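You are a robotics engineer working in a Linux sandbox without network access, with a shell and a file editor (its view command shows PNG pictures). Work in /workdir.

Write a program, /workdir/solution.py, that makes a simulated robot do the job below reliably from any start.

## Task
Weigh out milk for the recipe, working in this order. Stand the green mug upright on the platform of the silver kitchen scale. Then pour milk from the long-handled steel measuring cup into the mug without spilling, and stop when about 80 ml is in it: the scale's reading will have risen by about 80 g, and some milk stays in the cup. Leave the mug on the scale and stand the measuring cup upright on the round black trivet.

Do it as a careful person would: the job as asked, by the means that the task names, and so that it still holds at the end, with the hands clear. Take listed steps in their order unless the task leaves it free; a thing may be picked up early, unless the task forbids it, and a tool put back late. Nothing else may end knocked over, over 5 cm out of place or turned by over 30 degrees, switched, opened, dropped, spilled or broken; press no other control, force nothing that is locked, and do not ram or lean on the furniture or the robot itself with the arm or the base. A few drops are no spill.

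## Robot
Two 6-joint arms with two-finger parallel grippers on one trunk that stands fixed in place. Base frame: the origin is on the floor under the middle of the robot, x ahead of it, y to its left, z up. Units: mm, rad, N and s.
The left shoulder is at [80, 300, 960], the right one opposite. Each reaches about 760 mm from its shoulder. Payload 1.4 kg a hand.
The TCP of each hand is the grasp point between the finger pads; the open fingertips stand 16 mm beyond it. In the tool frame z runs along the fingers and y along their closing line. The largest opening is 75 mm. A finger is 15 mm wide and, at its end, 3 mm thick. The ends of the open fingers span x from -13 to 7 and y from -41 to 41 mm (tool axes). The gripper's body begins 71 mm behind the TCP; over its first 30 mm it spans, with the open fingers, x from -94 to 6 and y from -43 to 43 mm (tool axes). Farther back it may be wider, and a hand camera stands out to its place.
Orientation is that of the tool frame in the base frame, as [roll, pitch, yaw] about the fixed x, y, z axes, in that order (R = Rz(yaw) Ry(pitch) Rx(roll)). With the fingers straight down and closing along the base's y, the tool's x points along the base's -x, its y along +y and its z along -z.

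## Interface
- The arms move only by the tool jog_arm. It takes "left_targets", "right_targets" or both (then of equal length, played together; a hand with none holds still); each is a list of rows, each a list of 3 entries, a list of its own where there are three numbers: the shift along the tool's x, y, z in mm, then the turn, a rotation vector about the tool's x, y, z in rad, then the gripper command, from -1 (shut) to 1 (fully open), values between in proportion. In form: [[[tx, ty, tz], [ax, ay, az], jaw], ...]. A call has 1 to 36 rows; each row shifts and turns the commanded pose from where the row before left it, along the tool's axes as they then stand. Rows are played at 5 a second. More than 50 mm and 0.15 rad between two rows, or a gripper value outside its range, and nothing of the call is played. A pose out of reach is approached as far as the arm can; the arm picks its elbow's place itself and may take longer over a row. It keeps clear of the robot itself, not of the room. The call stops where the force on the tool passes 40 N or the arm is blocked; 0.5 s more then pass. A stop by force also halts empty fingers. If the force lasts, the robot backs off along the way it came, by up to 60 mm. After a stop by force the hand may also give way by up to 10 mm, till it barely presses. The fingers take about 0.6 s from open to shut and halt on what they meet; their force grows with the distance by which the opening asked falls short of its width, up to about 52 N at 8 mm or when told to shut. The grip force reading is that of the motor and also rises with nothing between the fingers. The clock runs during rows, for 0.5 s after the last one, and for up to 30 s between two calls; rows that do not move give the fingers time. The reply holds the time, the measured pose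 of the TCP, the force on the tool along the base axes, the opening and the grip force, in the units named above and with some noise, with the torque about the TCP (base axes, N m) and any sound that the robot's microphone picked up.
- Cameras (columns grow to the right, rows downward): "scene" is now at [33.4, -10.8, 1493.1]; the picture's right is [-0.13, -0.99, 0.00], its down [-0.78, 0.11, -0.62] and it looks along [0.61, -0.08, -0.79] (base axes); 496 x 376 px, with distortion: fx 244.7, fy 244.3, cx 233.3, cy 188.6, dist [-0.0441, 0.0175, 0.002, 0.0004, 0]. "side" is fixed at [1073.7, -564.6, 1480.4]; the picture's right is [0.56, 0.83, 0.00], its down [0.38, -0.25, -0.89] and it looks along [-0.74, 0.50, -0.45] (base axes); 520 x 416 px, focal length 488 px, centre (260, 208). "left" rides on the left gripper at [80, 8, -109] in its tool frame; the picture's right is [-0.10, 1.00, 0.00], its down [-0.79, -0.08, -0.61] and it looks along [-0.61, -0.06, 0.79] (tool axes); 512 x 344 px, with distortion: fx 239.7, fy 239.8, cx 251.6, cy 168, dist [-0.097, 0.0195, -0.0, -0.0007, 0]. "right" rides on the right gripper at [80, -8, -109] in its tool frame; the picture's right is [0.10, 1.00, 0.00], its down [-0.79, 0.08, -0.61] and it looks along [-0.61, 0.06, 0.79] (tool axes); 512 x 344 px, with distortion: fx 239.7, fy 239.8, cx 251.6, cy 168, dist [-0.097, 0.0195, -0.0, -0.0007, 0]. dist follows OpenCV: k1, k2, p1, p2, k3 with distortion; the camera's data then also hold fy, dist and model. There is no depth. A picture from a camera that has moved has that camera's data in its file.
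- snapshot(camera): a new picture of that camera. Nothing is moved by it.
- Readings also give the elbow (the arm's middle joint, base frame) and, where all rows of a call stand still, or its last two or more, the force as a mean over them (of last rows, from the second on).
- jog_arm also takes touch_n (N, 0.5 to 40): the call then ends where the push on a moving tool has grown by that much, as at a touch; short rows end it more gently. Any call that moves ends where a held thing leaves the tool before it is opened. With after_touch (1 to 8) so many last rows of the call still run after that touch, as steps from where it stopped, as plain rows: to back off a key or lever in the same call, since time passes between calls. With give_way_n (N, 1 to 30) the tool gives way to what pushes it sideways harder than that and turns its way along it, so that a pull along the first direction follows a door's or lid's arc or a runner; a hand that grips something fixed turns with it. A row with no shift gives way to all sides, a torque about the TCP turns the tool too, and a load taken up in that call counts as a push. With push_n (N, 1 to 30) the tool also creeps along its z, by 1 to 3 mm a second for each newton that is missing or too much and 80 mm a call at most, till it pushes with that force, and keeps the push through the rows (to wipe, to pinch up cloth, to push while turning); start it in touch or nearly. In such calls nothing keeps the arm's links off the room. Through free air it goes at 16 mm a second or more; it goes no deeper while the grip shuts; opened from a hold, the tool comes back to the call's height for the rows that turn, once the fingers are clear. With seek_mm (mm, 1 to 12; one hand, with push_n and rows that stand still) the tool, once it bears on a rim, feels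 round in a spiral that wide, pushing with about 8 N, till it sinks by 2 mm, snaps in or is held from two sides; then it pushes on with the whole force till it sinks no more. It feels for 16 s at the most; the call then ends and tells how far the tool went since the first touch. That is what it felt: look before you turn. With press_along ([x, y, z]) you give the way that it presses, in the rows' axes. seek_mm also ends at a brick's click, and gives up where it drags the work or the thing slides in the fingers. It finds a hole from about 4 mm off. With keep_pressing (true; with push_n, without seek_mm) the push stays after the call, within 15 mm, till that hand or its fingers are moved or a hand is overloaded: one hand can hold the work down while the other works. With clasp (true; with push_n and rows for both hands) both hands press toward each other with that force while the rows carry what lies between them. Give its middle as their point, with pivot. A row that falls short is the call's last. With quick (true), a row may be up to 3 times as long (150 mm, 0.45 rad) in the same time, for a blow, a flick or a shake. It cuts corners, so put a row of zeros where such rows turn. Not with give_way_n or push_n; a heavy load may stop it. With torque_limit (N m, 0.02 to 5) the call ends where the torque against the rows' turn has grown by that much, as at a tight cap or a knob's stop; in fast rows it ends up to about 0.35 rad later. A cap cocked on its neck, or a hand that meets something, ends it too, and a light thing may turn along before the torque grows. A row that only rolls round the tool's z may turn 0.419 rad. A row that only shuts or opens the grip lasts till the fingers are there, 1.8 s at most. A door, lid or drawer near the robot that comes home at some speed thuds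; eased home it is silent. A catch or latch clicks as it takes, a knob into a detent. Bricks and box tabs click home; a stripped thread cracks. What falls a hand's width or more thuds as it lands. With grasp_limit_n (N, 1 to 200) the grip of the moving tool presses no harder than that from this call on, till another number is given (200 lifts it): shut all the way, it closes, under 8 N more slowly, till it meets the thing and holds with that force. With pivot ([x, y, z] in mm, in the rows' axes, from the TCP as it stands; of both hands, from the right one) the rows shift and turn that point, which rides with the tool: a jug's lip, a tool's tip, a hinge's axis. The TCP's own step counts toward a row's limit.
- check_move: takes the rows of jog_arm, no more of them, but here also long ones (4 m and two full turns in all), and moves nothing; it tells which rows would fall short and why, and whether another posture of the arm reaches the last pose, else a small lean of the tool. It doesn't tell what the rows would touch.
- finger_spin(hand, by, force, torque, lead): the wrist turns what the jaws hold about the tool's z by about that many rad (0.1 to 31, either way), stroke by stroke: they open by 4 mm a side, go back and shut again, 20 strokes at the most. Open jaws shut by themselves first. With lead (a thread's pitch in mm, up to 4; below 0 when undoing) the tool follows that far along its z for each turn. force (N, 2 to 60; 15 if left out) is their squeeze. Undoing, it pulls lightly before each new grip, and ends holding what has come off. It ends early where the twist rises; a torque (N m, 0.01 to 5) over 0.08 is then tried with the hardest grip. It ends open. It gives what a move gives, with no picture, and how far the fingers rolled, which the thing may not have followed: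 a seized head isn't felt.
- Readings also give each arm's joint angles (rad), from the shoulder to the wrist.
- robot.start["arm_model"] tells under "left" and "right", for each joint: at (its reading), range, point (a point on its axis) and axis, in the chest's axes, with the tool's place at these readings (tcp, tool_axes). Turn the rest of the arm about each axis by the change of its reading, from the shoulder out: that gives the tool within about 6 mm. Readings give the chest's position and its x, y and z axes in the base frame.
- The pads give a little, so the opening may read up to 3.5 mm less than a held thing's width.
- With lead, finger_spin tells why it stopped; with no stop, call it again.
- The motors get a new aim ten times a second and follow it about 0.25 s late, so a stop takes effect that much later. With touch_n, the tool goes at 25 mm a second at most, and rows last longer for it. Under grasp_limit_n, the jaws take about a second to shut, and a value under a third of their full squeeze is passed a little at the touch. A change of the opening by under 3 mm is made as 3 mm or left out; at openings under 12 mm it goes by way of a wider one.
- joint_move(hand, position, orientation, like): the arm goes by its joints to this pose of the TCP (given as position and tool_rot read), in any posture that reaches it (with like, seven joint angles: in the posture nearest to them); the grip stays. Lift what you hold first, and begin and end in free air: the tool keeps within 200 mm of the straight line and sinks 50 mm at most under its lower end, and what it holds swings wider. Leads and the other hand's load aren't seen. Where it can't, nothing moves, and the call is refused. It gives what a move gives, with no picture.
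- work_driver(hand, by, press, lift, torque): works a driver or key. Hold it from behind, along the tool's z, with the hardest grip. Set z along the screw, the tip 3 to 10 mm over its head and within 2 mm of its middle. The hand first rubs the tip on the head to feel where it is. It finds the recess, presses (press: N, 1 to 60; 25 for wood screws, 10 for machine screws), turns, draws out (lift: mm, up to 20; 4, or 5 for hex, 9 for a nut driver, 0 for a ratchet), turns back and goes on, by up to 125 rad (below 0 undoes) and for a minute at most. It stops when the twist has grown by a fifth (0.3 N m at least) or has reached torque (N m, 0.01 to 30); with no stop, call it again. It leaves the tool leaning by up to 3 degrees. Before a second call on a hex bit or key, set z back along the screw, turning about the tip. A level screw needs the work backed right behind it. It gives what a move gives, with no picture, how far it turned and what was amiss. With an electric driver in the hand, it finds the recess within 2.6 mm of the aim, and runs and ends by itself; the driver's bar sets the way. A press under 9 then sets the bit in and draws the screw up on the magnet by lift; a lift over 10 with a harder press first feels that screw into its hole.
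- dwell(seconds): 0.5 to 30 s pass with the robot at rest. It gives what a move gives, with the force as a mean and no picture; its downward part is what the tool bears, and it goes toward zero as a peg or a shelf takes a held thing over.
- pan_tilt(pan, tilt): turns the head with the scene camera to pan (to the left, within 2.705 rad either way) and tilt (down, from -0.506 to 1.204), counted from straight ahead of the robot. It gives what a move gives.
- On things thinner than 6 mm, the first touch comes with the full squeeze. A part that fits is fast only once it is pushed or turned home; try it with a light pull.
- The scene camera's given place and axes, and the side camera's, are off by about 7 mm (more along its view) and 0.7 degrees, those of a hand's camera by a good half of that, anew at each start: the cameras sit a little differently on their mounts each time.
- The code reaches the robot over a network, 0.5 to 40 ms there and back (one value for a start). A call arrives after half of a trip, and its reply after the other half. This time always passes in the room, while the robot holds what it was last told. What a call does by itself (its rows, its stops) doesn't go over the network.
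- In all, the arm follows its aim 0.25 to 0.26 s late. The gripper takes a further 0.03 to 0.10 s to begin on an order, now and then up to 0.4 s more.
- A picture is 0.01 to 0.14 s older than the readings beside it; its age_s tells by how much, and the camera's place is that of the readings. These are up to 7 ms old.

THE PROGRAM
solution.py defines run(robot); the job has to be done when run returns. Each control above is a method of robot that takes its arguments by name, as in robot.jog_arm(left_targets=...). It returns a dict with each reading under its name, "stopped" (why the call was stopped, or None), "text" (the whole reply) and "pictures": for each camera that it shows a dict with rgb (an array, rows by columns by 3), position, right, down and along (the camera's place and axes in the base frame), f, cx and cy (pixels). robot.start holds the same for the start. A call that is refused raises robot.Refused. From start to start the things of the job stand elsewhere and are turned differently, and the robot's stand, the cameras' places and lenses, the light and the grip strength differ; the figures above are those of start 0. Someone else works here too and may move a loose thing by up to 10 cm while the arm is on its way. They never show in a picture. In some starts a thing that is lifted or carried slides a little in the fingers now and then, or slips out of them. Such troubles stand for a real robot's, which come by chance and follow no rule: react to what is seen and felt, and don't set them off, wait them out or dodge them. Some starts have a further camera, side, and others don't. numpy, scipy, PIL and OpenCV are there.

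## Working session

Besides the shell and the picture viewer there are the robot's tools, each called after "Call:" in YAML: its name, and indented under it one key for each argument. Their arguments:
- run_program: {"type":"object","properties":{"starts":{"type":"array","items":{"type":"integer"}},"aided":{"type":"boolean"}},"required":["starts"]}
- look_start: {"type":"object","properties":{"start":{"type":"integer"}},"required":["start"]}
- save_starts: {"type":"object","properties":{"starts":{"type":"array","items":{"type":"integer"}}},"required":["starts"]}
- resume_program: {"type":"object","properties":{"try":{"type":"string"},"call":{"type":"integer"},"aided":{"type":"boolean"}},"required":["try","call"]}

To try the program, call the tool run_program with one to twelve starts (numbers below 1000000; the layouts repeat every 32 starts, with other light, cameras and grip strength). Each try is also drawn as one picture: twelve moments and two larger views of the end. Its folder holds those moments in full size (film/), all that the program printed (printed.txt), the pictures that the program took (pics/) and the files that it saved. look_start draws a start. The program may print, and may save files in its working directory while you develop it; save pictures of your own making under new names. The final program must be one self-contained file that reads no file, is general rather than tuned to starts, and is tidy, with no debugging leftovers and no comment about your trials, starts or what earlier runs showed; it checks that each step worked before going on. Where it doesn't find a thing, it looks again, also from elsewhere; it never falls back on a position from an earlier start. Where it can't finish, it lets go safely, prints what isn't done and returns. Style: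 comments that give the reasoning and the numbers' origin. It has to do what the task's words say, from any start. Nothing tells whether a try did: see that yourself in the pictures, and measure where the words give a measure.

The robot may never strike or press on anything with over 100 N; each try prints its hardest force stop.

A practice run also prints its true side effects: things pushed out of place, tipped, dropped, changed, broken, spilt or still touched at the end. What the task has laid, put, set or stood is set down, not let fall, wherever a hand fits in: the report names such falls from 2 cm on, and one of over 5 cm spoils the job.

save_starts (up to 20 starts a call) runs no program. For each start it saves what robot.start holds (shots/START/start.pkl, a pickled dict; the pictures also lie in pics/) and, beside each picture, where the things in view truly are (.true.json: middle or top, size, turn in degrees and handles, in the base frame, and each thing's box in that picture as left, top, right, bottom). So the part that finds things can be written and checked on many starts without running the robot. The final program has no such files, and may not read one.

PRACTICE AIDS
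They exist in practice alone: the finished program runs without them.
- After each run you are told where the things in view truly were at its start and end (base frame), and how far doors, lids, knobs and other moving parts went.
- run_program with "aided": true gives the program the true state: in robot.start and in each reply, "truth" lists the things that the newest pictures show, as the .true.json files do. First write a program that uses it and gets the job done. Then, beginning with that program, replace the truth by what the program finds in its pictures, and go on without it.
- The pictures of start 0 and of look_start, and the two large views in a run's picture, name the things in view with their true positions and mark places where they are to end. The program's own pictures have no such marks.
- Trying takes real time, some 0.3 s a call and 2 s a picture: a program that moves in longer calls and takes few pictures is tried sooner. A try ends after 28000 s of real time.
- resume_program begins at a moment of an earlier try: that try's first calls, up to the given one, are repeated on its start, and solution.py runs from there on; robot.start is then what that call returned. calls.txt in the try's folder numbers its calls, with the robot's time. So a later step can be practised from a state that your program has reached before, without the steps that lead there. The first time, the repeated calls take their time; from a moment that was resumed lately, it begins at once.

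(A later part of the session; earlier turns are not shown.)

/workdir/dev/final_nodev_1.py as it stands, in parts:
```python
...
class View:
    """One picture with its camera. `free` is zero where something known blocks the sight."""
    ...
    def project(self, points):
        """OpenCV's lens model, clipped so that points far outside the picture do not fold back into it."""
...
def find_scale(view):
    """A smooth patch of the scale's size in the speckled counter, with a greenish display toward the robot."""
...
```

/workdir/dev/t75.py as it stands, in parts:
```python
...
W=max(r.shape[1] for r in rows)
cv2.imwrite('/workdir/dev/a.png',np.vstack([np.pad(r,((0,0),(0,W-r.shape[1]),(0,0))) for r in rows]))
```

Call:
run_program:
  starts: [120,121,122,123,124,125,126,127,128,129,130,131]
  aided: false

```text
start 120: the program ran to its end; ended at 254 s after 138 calls; force stops 0; side effects: none; picture: runs/051_start120/film.png
truly, at the start (base frame, mm): mug middle [519.0, -268.0, 947.0], turned -165.0 degrees; kitchen scale pan top [638.0, -100.0, 918.0], turned -90.0 degrees; measuring cup middle [709.0, 23.0, 926.0], turned -90.0 degrees; trivet top [524.0, 162.0, 918.0], turned 96.0 degrees; trivet middle [524.0, 162.0, 909.0], turned 96.0 degrees; kitchen scale tare button middle [534.0, -155.0, 919.0], slid to -0.0 (shut 0.0, open 2.0); top right drawer unit drawer middle [609.0, -250.0, 781.0], slid to 0.0 (shut 0.0, open 475.0); kitchen scale middle [620.0, -100.0, 909.0], turned -90.0 degrees; second right drawer unit drawer middle [609.0, -250.0, 637.0], slid to 0.0 (shut 0.0, open 475.0); right base cupboard door middle [409.0, 151.0, 511.0], turned to 0.0 degrees (shut 0.0, open 108.0)
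truly, at the end (base frame, mm): mug middle [616.0, -110.0, 965.0], turned -152.0 degrees; kitchen scale pan top [638.0, -100.0, 918.0], turned -90.0 degrees; measuring cup middle [530.0, 116.0, 944.0], turned -81.0 degrees; trivet top [524.0, 162.0, 918.0], turned 96.0 degrees; kitchen scale tare button middle [534.0, -155.0, 919.0], slid to -0.0 (shut 0.0, open 2.0); trivet middle [524.0, 162.0, 909.0], turned 96.0 degrees
truly, parts that move: kitchen scale tare button slides from 0 (shut) to 2 (open) mm: -0 at the start, -0 to -0 on the way, -0 at the end; top right drawer unit drawer slides from 0 (shut) to 475 (open) mm: 0 at the start, 0 to 0 on the way, 0 at the end; second right drawer unit drawer slides from 0 (shut) to 475 (open) mm: 0 at the start, 0 to 0 on the way, 0 at the end; right base cupboard door turns from 0 (shut) to 108 (open) degrees: 0 at the start, 0 to 0 on the way, 0 at the end
The scale's reading rose by 80 g; 80 g were asked.

start 121: the program ran to its end; ended at 259 s after 145 calls; force stops 0; side effects: none; picture: runs/051_start121/film.png
truly, at the start (base frame, mm): mug middle [405.0, -245.0, 947.0], turned -106.0 degrees; kitchen scale pan top [588.0, -50.0, 918.0], turned -90.0 degrees; measuring cup middle [659.0, 73.0, 926.0], turned -90.0 degrees; trivet top [471.0, 195.0, 918.0], turned -171.0 degrees; trivet middle [471.0, 195.0, 909.0], turned -171.0 degrees; kitchen scale tare button middle [484.0, -105.0, 919.0], slid to -0.0 (shut 0.0, open 2.0); crumb tub middle [722.0, 375.0, 926.0], turned -73.0 degrees
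truly, at the end (base frame, mm): mug middle [587.0, -65.0, 965.0], turned -64.0 degrees; kitchen scale pan top [588.0, -50.0, 918.0], turned -90.0 degrees; measuring cup middle [497.0, 152.0, 944.0], turned -65.0 degrees; trivet top [471.0, 195.0, 918.0], turned -171.0 degrees; trivet middle [471.0, 195.0, 909.0], turned -171.0 degrees; kitchen scale tare button middle [484.0, -105.0, 919.0], slid to -0.0 (shut 0.0, open 2.0)
truly, parts that move: kitchen scale tare button slides from 0 (shut) to 2 (open) mm: -0 at the start, -0 to -0 on the way, -0 at the end; top right drawer unit drawer slides from 0 (shut) to 475 (open) mm: 0 at the start, 0 to 0 on the way, 0 at the end; second right drawer unit drawer slides from 0 (shut) to 475 (open) mm: 0 at the start, 0 to 0 on the way, 0 at the end
The scale's reading rose by 80 g; 80 g were asked.

start 122: the program ran to its end; ended at 257 s after 141 calls; force stops 0; side effects: none; picture: runs/051_start122/film.png
truly, at the start (base frame, mm): mug middle [519.0, -388.0, 947.0], turned -52.0 degrees; kitchen scale pan top [588.0, -100.0, 918.0], turned -90.0 degrees; measuring cup middle [659.0, 23.0, 926.0], turned -90.0 degrees; trivet top [470.0, 155.0, 918.0], turned -1.0 degrees; trivet middle [470.0, 155.0, 909.0], turned -1.0 degrees; kitchen scale tare button middle [484.0, -155.0, 919.0], slid to -0.0 (shut 0.0, open 2.0); crumb tub middle [722.0, 325.0, 926.0], turned -73.0 degrees
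truly, at the end (base frame, mm): mug middle [600.0, -115.0, 965.0], turned -22.0 degrees; kitchen scale pan top [588.0, -100.0, 918.0], turned -90.0 degrees; measuring cup middle [471.0, 109.0, 944.0], turned -81.0 degrees; trivet top [470.0, 155.0, 918.0], turned -2.0 degrees; kitchen scale tare button middle [484.0, -155.0, 919.0], slid to -0.0 (shut 0.0, open 2.0); trivet middle [470.0, 155.0, 909.0], turned -2.0 degrees
truly, parts that move: kitchen scale tare button slides from 0 (shut) to 2 (open) mm: -0 at the start, -0 to -0 on the way, -0 at the end; top right drawer unit drawer slides from 0 (shut) to 475 (open) mm: 0 at the start, 0 to 0 on the way, 0 at the end; second right drawer unit drawer slides from 0 (shut) to 475 (open) mm: 0 at the start, 0 to 0 on the way, 0 at the end
The scale's reading rose by 78 g; 80 g were asked.

start 123: the program ran to its end; ended at 256 s after 137 calls; force stops 0; side effects: none; picture: runs/051_start123/film.png
truly, at the start (base frame, mm): mug middle [410.0, -250.0, 947.0], turned 84.0 degrees; kitchen scale pan top [588.0, -50.0, 918.0], turned -90.0 degrees; measuring cup middle [659.0, 73.0, 926.0], turned -90.0 degrees; trivet top [416.0, 198.0, 918.0], turned -153.0 degrees; trivet middle [416.0, 198.0, 909.0], turned -153.0 degrees; crumb tub middle [722.0, 375.0, 926.0], turned -73.0 degrees; kitchen scale tare button middle [484.0, -105.0, 919.0], slid to -0.0 (shut 0.0, open 2.0)
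truly, at the end (base frame, mm): mug middle [571.0, -52.0, 965.0], turned 150.0 degrees; kitchen scale pan top [588.0, -50.0, 918.0], turned -90.0 degrees; measuring cup middle [445.0, 154.0, 944.0], turned -62.0 degrees; trivet top [416.0, 198.0, 918.0], turned -152.0 degrees; trivet middle [416.0, 198.0, 909.0], turned -152.0 degrees; kitchen scale tare button middle [484.0, -105.0, 919.0], slid to -0.0 (shut 0.0, open 2.0)
truly, parts that move: kitchen scale tare button slides from 0 (shut) to 2 (open) mm: -0 at the start, -0 to -0 on the way, -0 at the end; top right drawer unit drawer slides from 0 (shut) to 475 (open) mm: 0 at the start, 0 to 0 on the way, 0 at the end; second right drawer unit drawer slides from 0 (shut) to 475 (open) mm: 0 at the start, 0 to 0 on the way, 0 at the end
The scale's reading rose by 79 g; 80 g were asked.

start 124: the program ran to its end; ended at 255 s after 139 calls; force stops 0; side effects: none; picture: runs/051_start124/film.png
truly, at the start (base frame, mm): mug middle [492.0, -274.0, 947.0], turned -166.0 degrees; kitchen scale pan top [588.0, -50.0, 918.0], turned -90.0 degrees; measuring cup middle [659.0, 73.0, 926.0], turned -90.0 degrees; trivet top [429.0, 185.0, 918.0], turned -153.0 degrees; trivet middle [429.0, 185.0, 909.0], turned -153.0 degrees; crumb tub middle [722.0, 375.0, 926.0], turned -73.0 degrees; kitchen scale tare button middle [484.0, -105.0, 919.0], slid to -0.0 (shut 0.0, open 2.0)
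truly, at the end (base frame, mm): mug middle [564.0, -71.0, 965.0], turned -144.0 degrees; kitchen scale pan top [588.0, -50.0, 918.0], turned -90.0 degrees; measuring cup middle [444.0, 148.0, 944.0], turned -60.0 degrees; trivet top [429.0, 185.0, 918.0], turned -153.0 degrees; trivet middle [429.0, 185.0, 909.0], turned -153.0 degrees; kitchen scale tare button middle [484.0, -105.0, 919.0], slid to -0.0 (shut 0.0, open 2.0)
truly, parts that move: kitchen scale tare button slides from 0 (shut) to 2 (open) mm: -0 at the start, -0 to -0 on the way, -0 at the end; top right drawer unit drawer slides from 0 (shut) to 475 (open) mm: 0 at the start, 0 to 0 on the way, 0 at the end; second right drawer unit drawer slides from 0 (shut) to 475 (open) mm: 0 at the start, 0 to 0 on the way, 0 at the end
The scale's reading rose by 79 g; 80 g were asked.

start 125: the program ran to its end; ended at 255 s after 137 calls; force stops 0; side effects: none; picture: runs/051_start125/film.png
truly, at the start (base frame, mm): mug middle [537.0, -343.0, 947.0], turned -126.0 degrees; kitchen scale pan top [588.0, -50.0, 918.0], turned -90.0 degrees; measuring cup middle [659.0, 73.0, 926.0], turned -90.0 degrees; trivet top [428.0, 254.0, 918.0], turned -165.0 degrees; trivet middle [428.0, 254.0, 909.0], turned -165.0 degrees; crumb tub middle [722.0, 375.0, 926.0], turned -73.0 degrees
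truly, at the end (base frame, mm): mug middle [578.0, -80.0, 965.0], turned -94.0 degrees; kitchen scale pan top [588.0, -50.0, 918.0], turned -90.0 degrees; measuring cup middle [462.0, 231.0, 944.0], turned -41.0 degrees; trivet top [428.0, 254.0, 918.0], turned -165.0 degrees; trivet middle [428.0, 254.0, 909.0], turned -165.0 degrees; kitchen scale tare button middle [484.0, -105.0, 919.0], slid to -0.0 (shut 0.0, open 2.0)
truly, parts that move: kitchen scale tare button slides from 0 (shut) to 2 (open) mm: -0 at the start, -0 to -0 on the way, -0 at the end; top right drawer unit drawer slides from 0 (shut) to 475 (open) mm: 0 at the start, 0 to 0 on the way, 0 at the end; second right drawer unit drawer slides from 0 (shut) to 475 (open) mm: 0 at the start, 0 to 0 on the way, 0 at the end
The scale's reading rose by 81 g; 80 g were asked.

start 126: the program ran to its end; ended at 318 s after 172 calls; force stops 0; side effects: none; picture: runs/051_start126/film.png
truly, at the start (base frame, mm): mug middle [562.0, -93.0, 947.0], turned 42.0 degrees; kitchen scale pan top [588.0, 150.0, 918.0], turned -90.0 degrees; measuring cup middle [659.0, 273.0, 926.0], turned -90.0 degrees; trivet top [444.0, 355.0, 918.0], turned 97.0 degrees; trivet middle [444.0, 355.0, 909.0], turned 97.0 degrees; top right drawer unit drawer middle [559.0, 0.0, 781.0], slid to 0.0 (shut 0.0, open 475.0); kitchen scale tare button middle [484.0, 95.0, 919.0], slid to -0.0 (shut 0.0, open 2.0); second right drawer unit drawer middle [559.0, 0.0, 637.0], slid to 0.0 (shut 0.0, open 475.0)
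truly, at the end (base frame, mm): mug middle [601.0, 138.0, 965.0], turned 2.0 degrees; kitchen scale pan top [588.0, 150.0, 918.0], turned -90.0 degrees; measuring cup middle [485.0, 335.0, 944.0], turned -26.0 degrees; trivet top [444.0, 355.0, 918.0], turned 97.0 degrees; trivet middle [444.0, 355.0, 909.0], turned 97.0 degrees; kitchen scale tare button middle [484.0, 95.0, 919.0], slid to -0.0 (shut 0.0, open 2.0)
truly, parts that move: top right drawer unit drawer slides from 0 (shut) to 475 (open) mm: 0 at the start, 0 to 0 on the way, 0 at the end; kitchen scale tare button slides from 0 (shut) to 2 (open) mm: -0 at the start, -0 to -0 on the way, -0 at the end; second right drawer unit drawer slides from 0 (shut) to 475 (open) mm: 0 at the start, 0 to 0 on the way, 0 at the end
The scale's reading rose by 79 g; 80 g were asked.

start 127: the program ran to its end; ended at 258 s after 143 calls; force stops 0; side effects: none; picture: runs/051_start127/film.png
truly, at the start (base frame, mm): mug middle [528.0, -280.0, 947.0], turned 10.0 degrees; kitchen scale pan top [588.0, -50.0, 918.0], turned -90.0 degrees; measuring cup middle [659.0, 73.0, 926.0], turned -90.0 degrees; trivet top [461.0, 202.0, 918.0], turned 8.0 degrees; trivet middle [461.0, 202.0, 909.0], turned 8.0 degrees; crumb tub middle [722.0, 375.0, 926.0], turned -73.0 degrees
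truly, at the end (base frame, mm): mug middle [598.0, -65.0, 965.0], turned 1.0 degrees; kitchen scale pan top [588.0, -50.0, 918.0], turned -90.0 degrees; measuring cup middle [484.0, 165.0, 944.0], turned -64.0 degrees; trivet top [461.0, 202.0, 918.0], turned 8.0 degrees; trivet middle [461.0, 202.0, 909.0], turned 8.0 degrees; kitchen scale tare button middle [484.0, -105.0, 919.0], slid to -0.0 (shut 0.0, open 2.0)
truly, parts that move: kitchen scale tare button slides from 0 (shut) to 2 (open) mm: -0 at the start, -0 to -0 on the way, -0 at the end; top right drawer unit drawer slides from 0 (shut) to 475 (open) mm: 0 at the start, 0 to 0 on the way, 0 at the end; second right drawer unit drawer slides from 0 (shut) to 475 (open) mm: 0 at the start, 0 to 0 on the way, 0 at the end
The scale's reading rose by 79 g; 80 g were asked.

start 128: the program ran to its end; ended at 254 s after 142 calls; force stops 0; side effects: none; picture: runs/051_start128/film.png
truly, at the start (base frame, mm): mug middle [422.0, -239.0, 947.0], turned -71.0 degrees; kitchen scale pan top [588.0, -50.0, 918.0], turned -90.0 degrees; measuring cup middle [659.0, 73.0, 926.0], turned -90.0 degrees; trivet top [430.0, 196.0, 918.0], turned 146.0 degrees; trivet middle [430.0, 196.0, 909.0], turned 146.0 degrees; crumb tub middle [722.0, 375.0, 926.0], turned -73.0 degrees; kitchen scale tare button middle [484.0, -105.0, 919.0], slid to -0.0 (shut 0.0, open 2.0)
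truly, at the end (base frame, mm): mug middle [591.0, -71.0, 965.0], turned -50.0 degrees; kitchen scale pan top [588.0, -50.0, 918.0], turned -90.0 degrees; measuring cup middle [456.0, 157.0, 944.0], turned -59.0 degrees; trivet top [430.0, 196.0, 918.0], turned 146.0 degrees; trivet middle [430.0, 196.0, 909.0], turned 146.0 degrees; kitchen scale tare button middle [484.0, -105.0, 919.0], slid to -0.0 (shut 0.0, open 2.0)
truly, parts that move: kitchen scale tare button slides from 0 (shut) to 2 (open) mm: -0 at the start, -0 to -0 on the way, -0 at the end; top right drawer unit drawer slides from 0 (shut) to 475 (open) mm: 0 at the start, 0 to 0 on the way, 0 at the end; second right drawer unit drawer slides from 0 (shut) to 475 (open) mm: 0 at the start, 0 to 0 on the way, 0 at the end
The scale's reading rose by 78 g; 80 g were asked.

start 129: the program ran to its end; ended at 265 s after 144 calls; force stops 0; side effects: none; picture: runs/051_start129/film.png
truly, at the start (base frame, mm): mug middle [483.0, -186.0, 947.0], turned 17.0 degrees; kitchen scale pan top [588.0, 0.0, 918.0], turned -90.0 degrees; measuring cup middle [659.0, 123.0, 926.0], turned -90.0 degrees; trivet top [449.0, 315.0, 918.0], turned -35.0 degrees; trivet middle [449.0, 315.0, 909.0], turned -35.0 degrees; top right drawer unit drawer middle [559.0, -150.0, 781.0], slid to 0.0 (shut 0.0, open 475.0); kitchen scale tare button middle [484.0, -55.0, 919.0], slid to -0.0 (shut 0.0, open 2.0); second right drawer unit drawer middle [559.0, -150.0, 637.0], slid to 0.0 (shut 0.0, open 475.0); right base cupboard door middle [359.0, 251.0, 511.0], turned to 0.0 degrees (shut 0.0, open 108.0); crumb tub middle [722.0, 425.0, 926.0], turned -73.0 degrees
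truly, at the end (base frame, mm): mug middle [595.0, -14.0, 965.0], turned 8.0 degrees; kitchen scale pan top [588.0, 0.0, 918.0], turned -90.0 degrees; measuring cup middle [476.0, 278.0, 944.0], turned -53.0 degrees; trivet top [449.0, 315.0, 918.0], turned -35.0 degrees; trivet middle [449.0, 315.0, 909.0], turned -35.0 degrees
truly, parts that move: top right drawer unit drawer slides from 0 (shut) to 475 (open) mm: 0 at the start, 0 to 0 on the way, 0 at the end; kitchen scale tare button slides from 0 (shut) to 2 (open) mm: -0 at the start, -0 to -0 on the way, -0 at the end; second right drawer unit drawer slides from 0 (shut) to 475 (open) mm: 0 at the start, 0 to 0 on the way, 0 at the end; right base cupboard door turns from 0 (shut) to 108 (open) degrees: 0 at the start, 0 to 0 on the way, 0 at the end
The scale's reading rose by 80 g; 80 g were asked.

start 130: the program ran to its end; ended at 253 s after 144 calls; force stops 0; side effects: none; picture: runs/051_start130/film.png
truly, at the start (base frame, mm): mug middle [535.0, -306.0, 947.0], turned -148.0 degrees; kitchen scale pan top [588.0, -100.0, 918.0], turned -90.0 degrees; measuring cup middle [659.0, 23.0, 926.0], turned -90.0 degrees; trivet top [426.0, 190.0, 918.0], turned 103.0 degrees; trivet middle [426.0, 190.0, 909.0], turned 103.0 degrees; kitchen scale tare button middle [484.0, -155.0, 919.0], slid to -0.0 (shut 0.0, open 2.0); crumb tub middle [722.0, 325.0, 926.0], turned -73.0 degrees
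truly, at the end (base frame, mm): mug middle [570.0, -122.0, 965.0], turned -126.0 degrees; kitchen scale pan top [588.0, -100.0, 918.0], turned -90.0 degrees; measuring cup middle [458.0, 151.0, 944.0], turned -53.0 degrees; trivet top [426.0, 190.0, 918.0], turned 103.0 degrees; trivet middle [426.0, 190.0, 909.0], turned 103.0 degrees; kitchen scale tare button middle [484.0, -155.0, 919.0], slid to -0.0 (shut 0.0, open 2.0)
truly, parts that move: kitchen scale tare button slides from 0 (shut) to 2 (open) mm: -0 at the start, -0 to -0 on the way, -0 at the end; top right drawer unit drawer slides from 0 (shut) to 475 (open) mm: 0 at the start, 0 to 0 on the way, 0 at the end; second right drawer unit drawer slides from 0 (shut) to 475 (open) mm: 0 at the start, 0 to 0 on the way, 0 at the end
The scale's reading rose by 79 g; 80 g were asked.

start 131: the program ran to its end; ended at 260 s after 145 calls; force stops 0; side effects: none; picture: runs/051_start131/film.png
truly, at the start (base frame, mm): mug middle [595.0, -231.0, 947.0], turned 131.0 degrees; kitchen scale pan top [638.0, -50.0, 918.0], turned -90.0 degrees; measuring cup middle [709.0, 73.0, 926.0], turned -90.0 degrees; trivet top [525.0, 183.0, 918.0], turned -85.0 degrees; trivet middle [525.0, 183.0, 909.0], turned -85.0 degrees; kitchen scale tare button middle [534.0, -105.0, 919.0], slid to -0.0 (shut 0.0, open 2.0); top right drawer unit drawer middle [609.0, -200.0, 781.0], slid to 0.0 (shut 0.0, open 475.0); right base cupboard door middle [409.0, 201.0, 511.0], turned to 0.0 degrees (shut 0.0, open 108.0); kitchen scale middle [620.0, -50.0, 909.0], turned -90.0 degrees; second right drawer unit drawer middle [609.0, -200.0, 637.0], slid to 0.0 (shut 0.0, open 475.0)
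truly, at the end (base frame, mm): mug middle [621.0, -56.0, 965.0], turned 149.0 degrees; kitchen scale pan top [638.0, -50.0, 918.0], turned -90.0 degrees; measuring cup middle [543.0, 135.0, 944.0], turned -75.0 degrees; trivet top [525.0, 183.0, 918.0], turned -85.0 degrees; trivet middle [525.0, 183.0, 909.0], turned -85.0 degrees
truly, parts that move: kitchen scale tare button slides from 0 (shut) to 2 (open) mm: -0 at the start, -0 to -0 on the way, -0 at the end; top right drawer unit drawer slides from 0 (shut) to 475 (open) mm: 0 at the start, 0 to 0 on the way, 0 at the end; right base cupboard door turns from 0 (shut) to 108 (open) degrees: 0 at the start, 0 to 0 on the way, 0 at the end; second right drawer unit drawer slides from 0 (shut) to 475 (open) mm: 0 at the start, 0 to 0 on the way, 0 at the end
The scale's reading rose by 80 g; 80 g were asked.
```

```bash
cd /workdir && ls runs/051_start120 runs/051_start120/film && ls runs/051_start120/pics | tail -12 && cat runs/051_start126/printed.txt; python3 -c "
import cv2
print(cv2.imread('runs/051_start120/film.png').shape)"
```

```text
runs/051_start120:
calls.txt
film
film.png
pics
printed.txt
solution.py

runs/051_start120/film:
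00_0s.png
01_15s.png
02_32s.png
03_59s.png
04_76s.png
05_94s.png
06_112s.png
07_133s.png
08_163s.png
09_196s.png
10_239s.png
11_254s.png
130_right.json
130_right.png
132_right.json
132_right.png
135_right.json
135_right.png
138_right.json
138_right.png
149_right.json
149_right.png
167_scene.json
167_scene.png
The scale's reading rose by 79 g; 80 g were asked.
(1000, 1280, 3)
```

View /workdir/runs/051_start126/film.png

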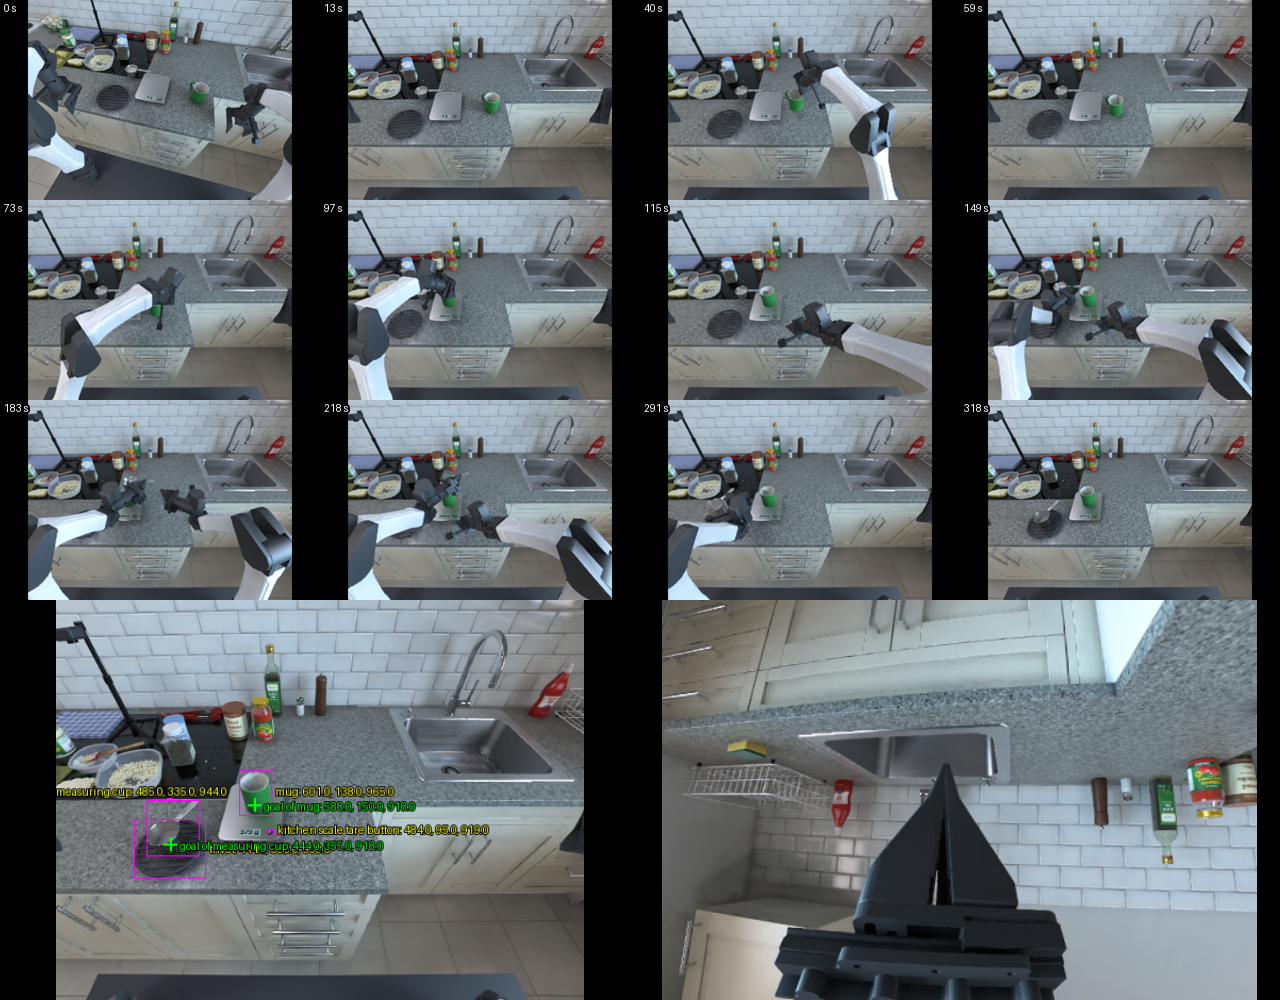

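```bash
cd /workdir && cat > dev/ends.py <<'EOF'
# usage: ends.py RUN -> dev/a.png : last head picture (cropped) and last display picture of each start of a nodev run
import sys,glob,json,cv2,numpy as np,re
sys.path.insert(0,'/workdir')
import importlib.util
spec=importlib.util.spec_from_file_location('s','/workdir/dev/final_nodev_1.py'); S=importlib.util.module_from_spec(spec); spec.loader.exec_module(S)
def load(p):
    d=json.load(open(p[:-4]+'.json')); d['rgb']=cv2.imread(p)[:,:,::-1].copy(); return S.View(d)
tiles=[]
for run in sorted(glob.glob('/workdir/runs/%s_start*'%sys.argv[1]),key=lambda r:int(r.split('start')[1])):
    sc=sorted(glob.glob(run+'/pics/*_scene.png'))[-1]; v=load(sc)
    m,yaw,q=S.find_scale(v)
    c=v.project(m+[-20,110,20]).astype(int)
    x0,y0=max(0,c[0]-85),max(0,c[1]-62)
    a=cv2.resize(v.rgb[y0:y0+124,x0:x0+170,::-1],(425,310),interpolation=cv2.INTER_CUBIC)
    cv2.putText(a,run.split('start')[1],(4,18),0,0.6,(0,255,255),2)
    r=sorted(glob.glob(run+'/pics/*_right.png'))[-2]; w=load(r)
    down,right=np.meshgrid(np.arange(-30,30,0.6),np.arange(-50,50,0.6),indexing='ij')
    px=w.project(m+S.DISPLAY-np.dstack([down,right,0*down]))
    b=cv2.remap(w.rgb[:,:,::-1].copy(),np.float32(px),None,cv2.INTER_CUBIC)
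    a[-b.shape[0]:,-b.shape[1]:]=b
    tiles.append(a)
while len(tiles)%4: tiles.append(0*tiles[0])
cv2.imwrite('/workdir/dev/a.png',np.vstack([np.hstack(tiles[i:i+4]) for i in range(0,len(tiles),4)]))
EOF
python3 dev/ends.py 051; cat runs/051_start120/pics/167_scene.json | head -c 600
```

```text
{"position": [40.4, -0.0, 1502.1], "right": [-0.0009, -1.0, 0.0], "down": [-0.7166, 0.0006, -0.6975], "along": [0.6975, -0.0006, -0.7166], "f": 256.4, "cx": 233.3, "cy": 188.6, "fy": 256.0, "dist": [-0.0441, 0.0175, 0.002, 0.0004, 0], "model": "radial", "age_s": 0.032}
```

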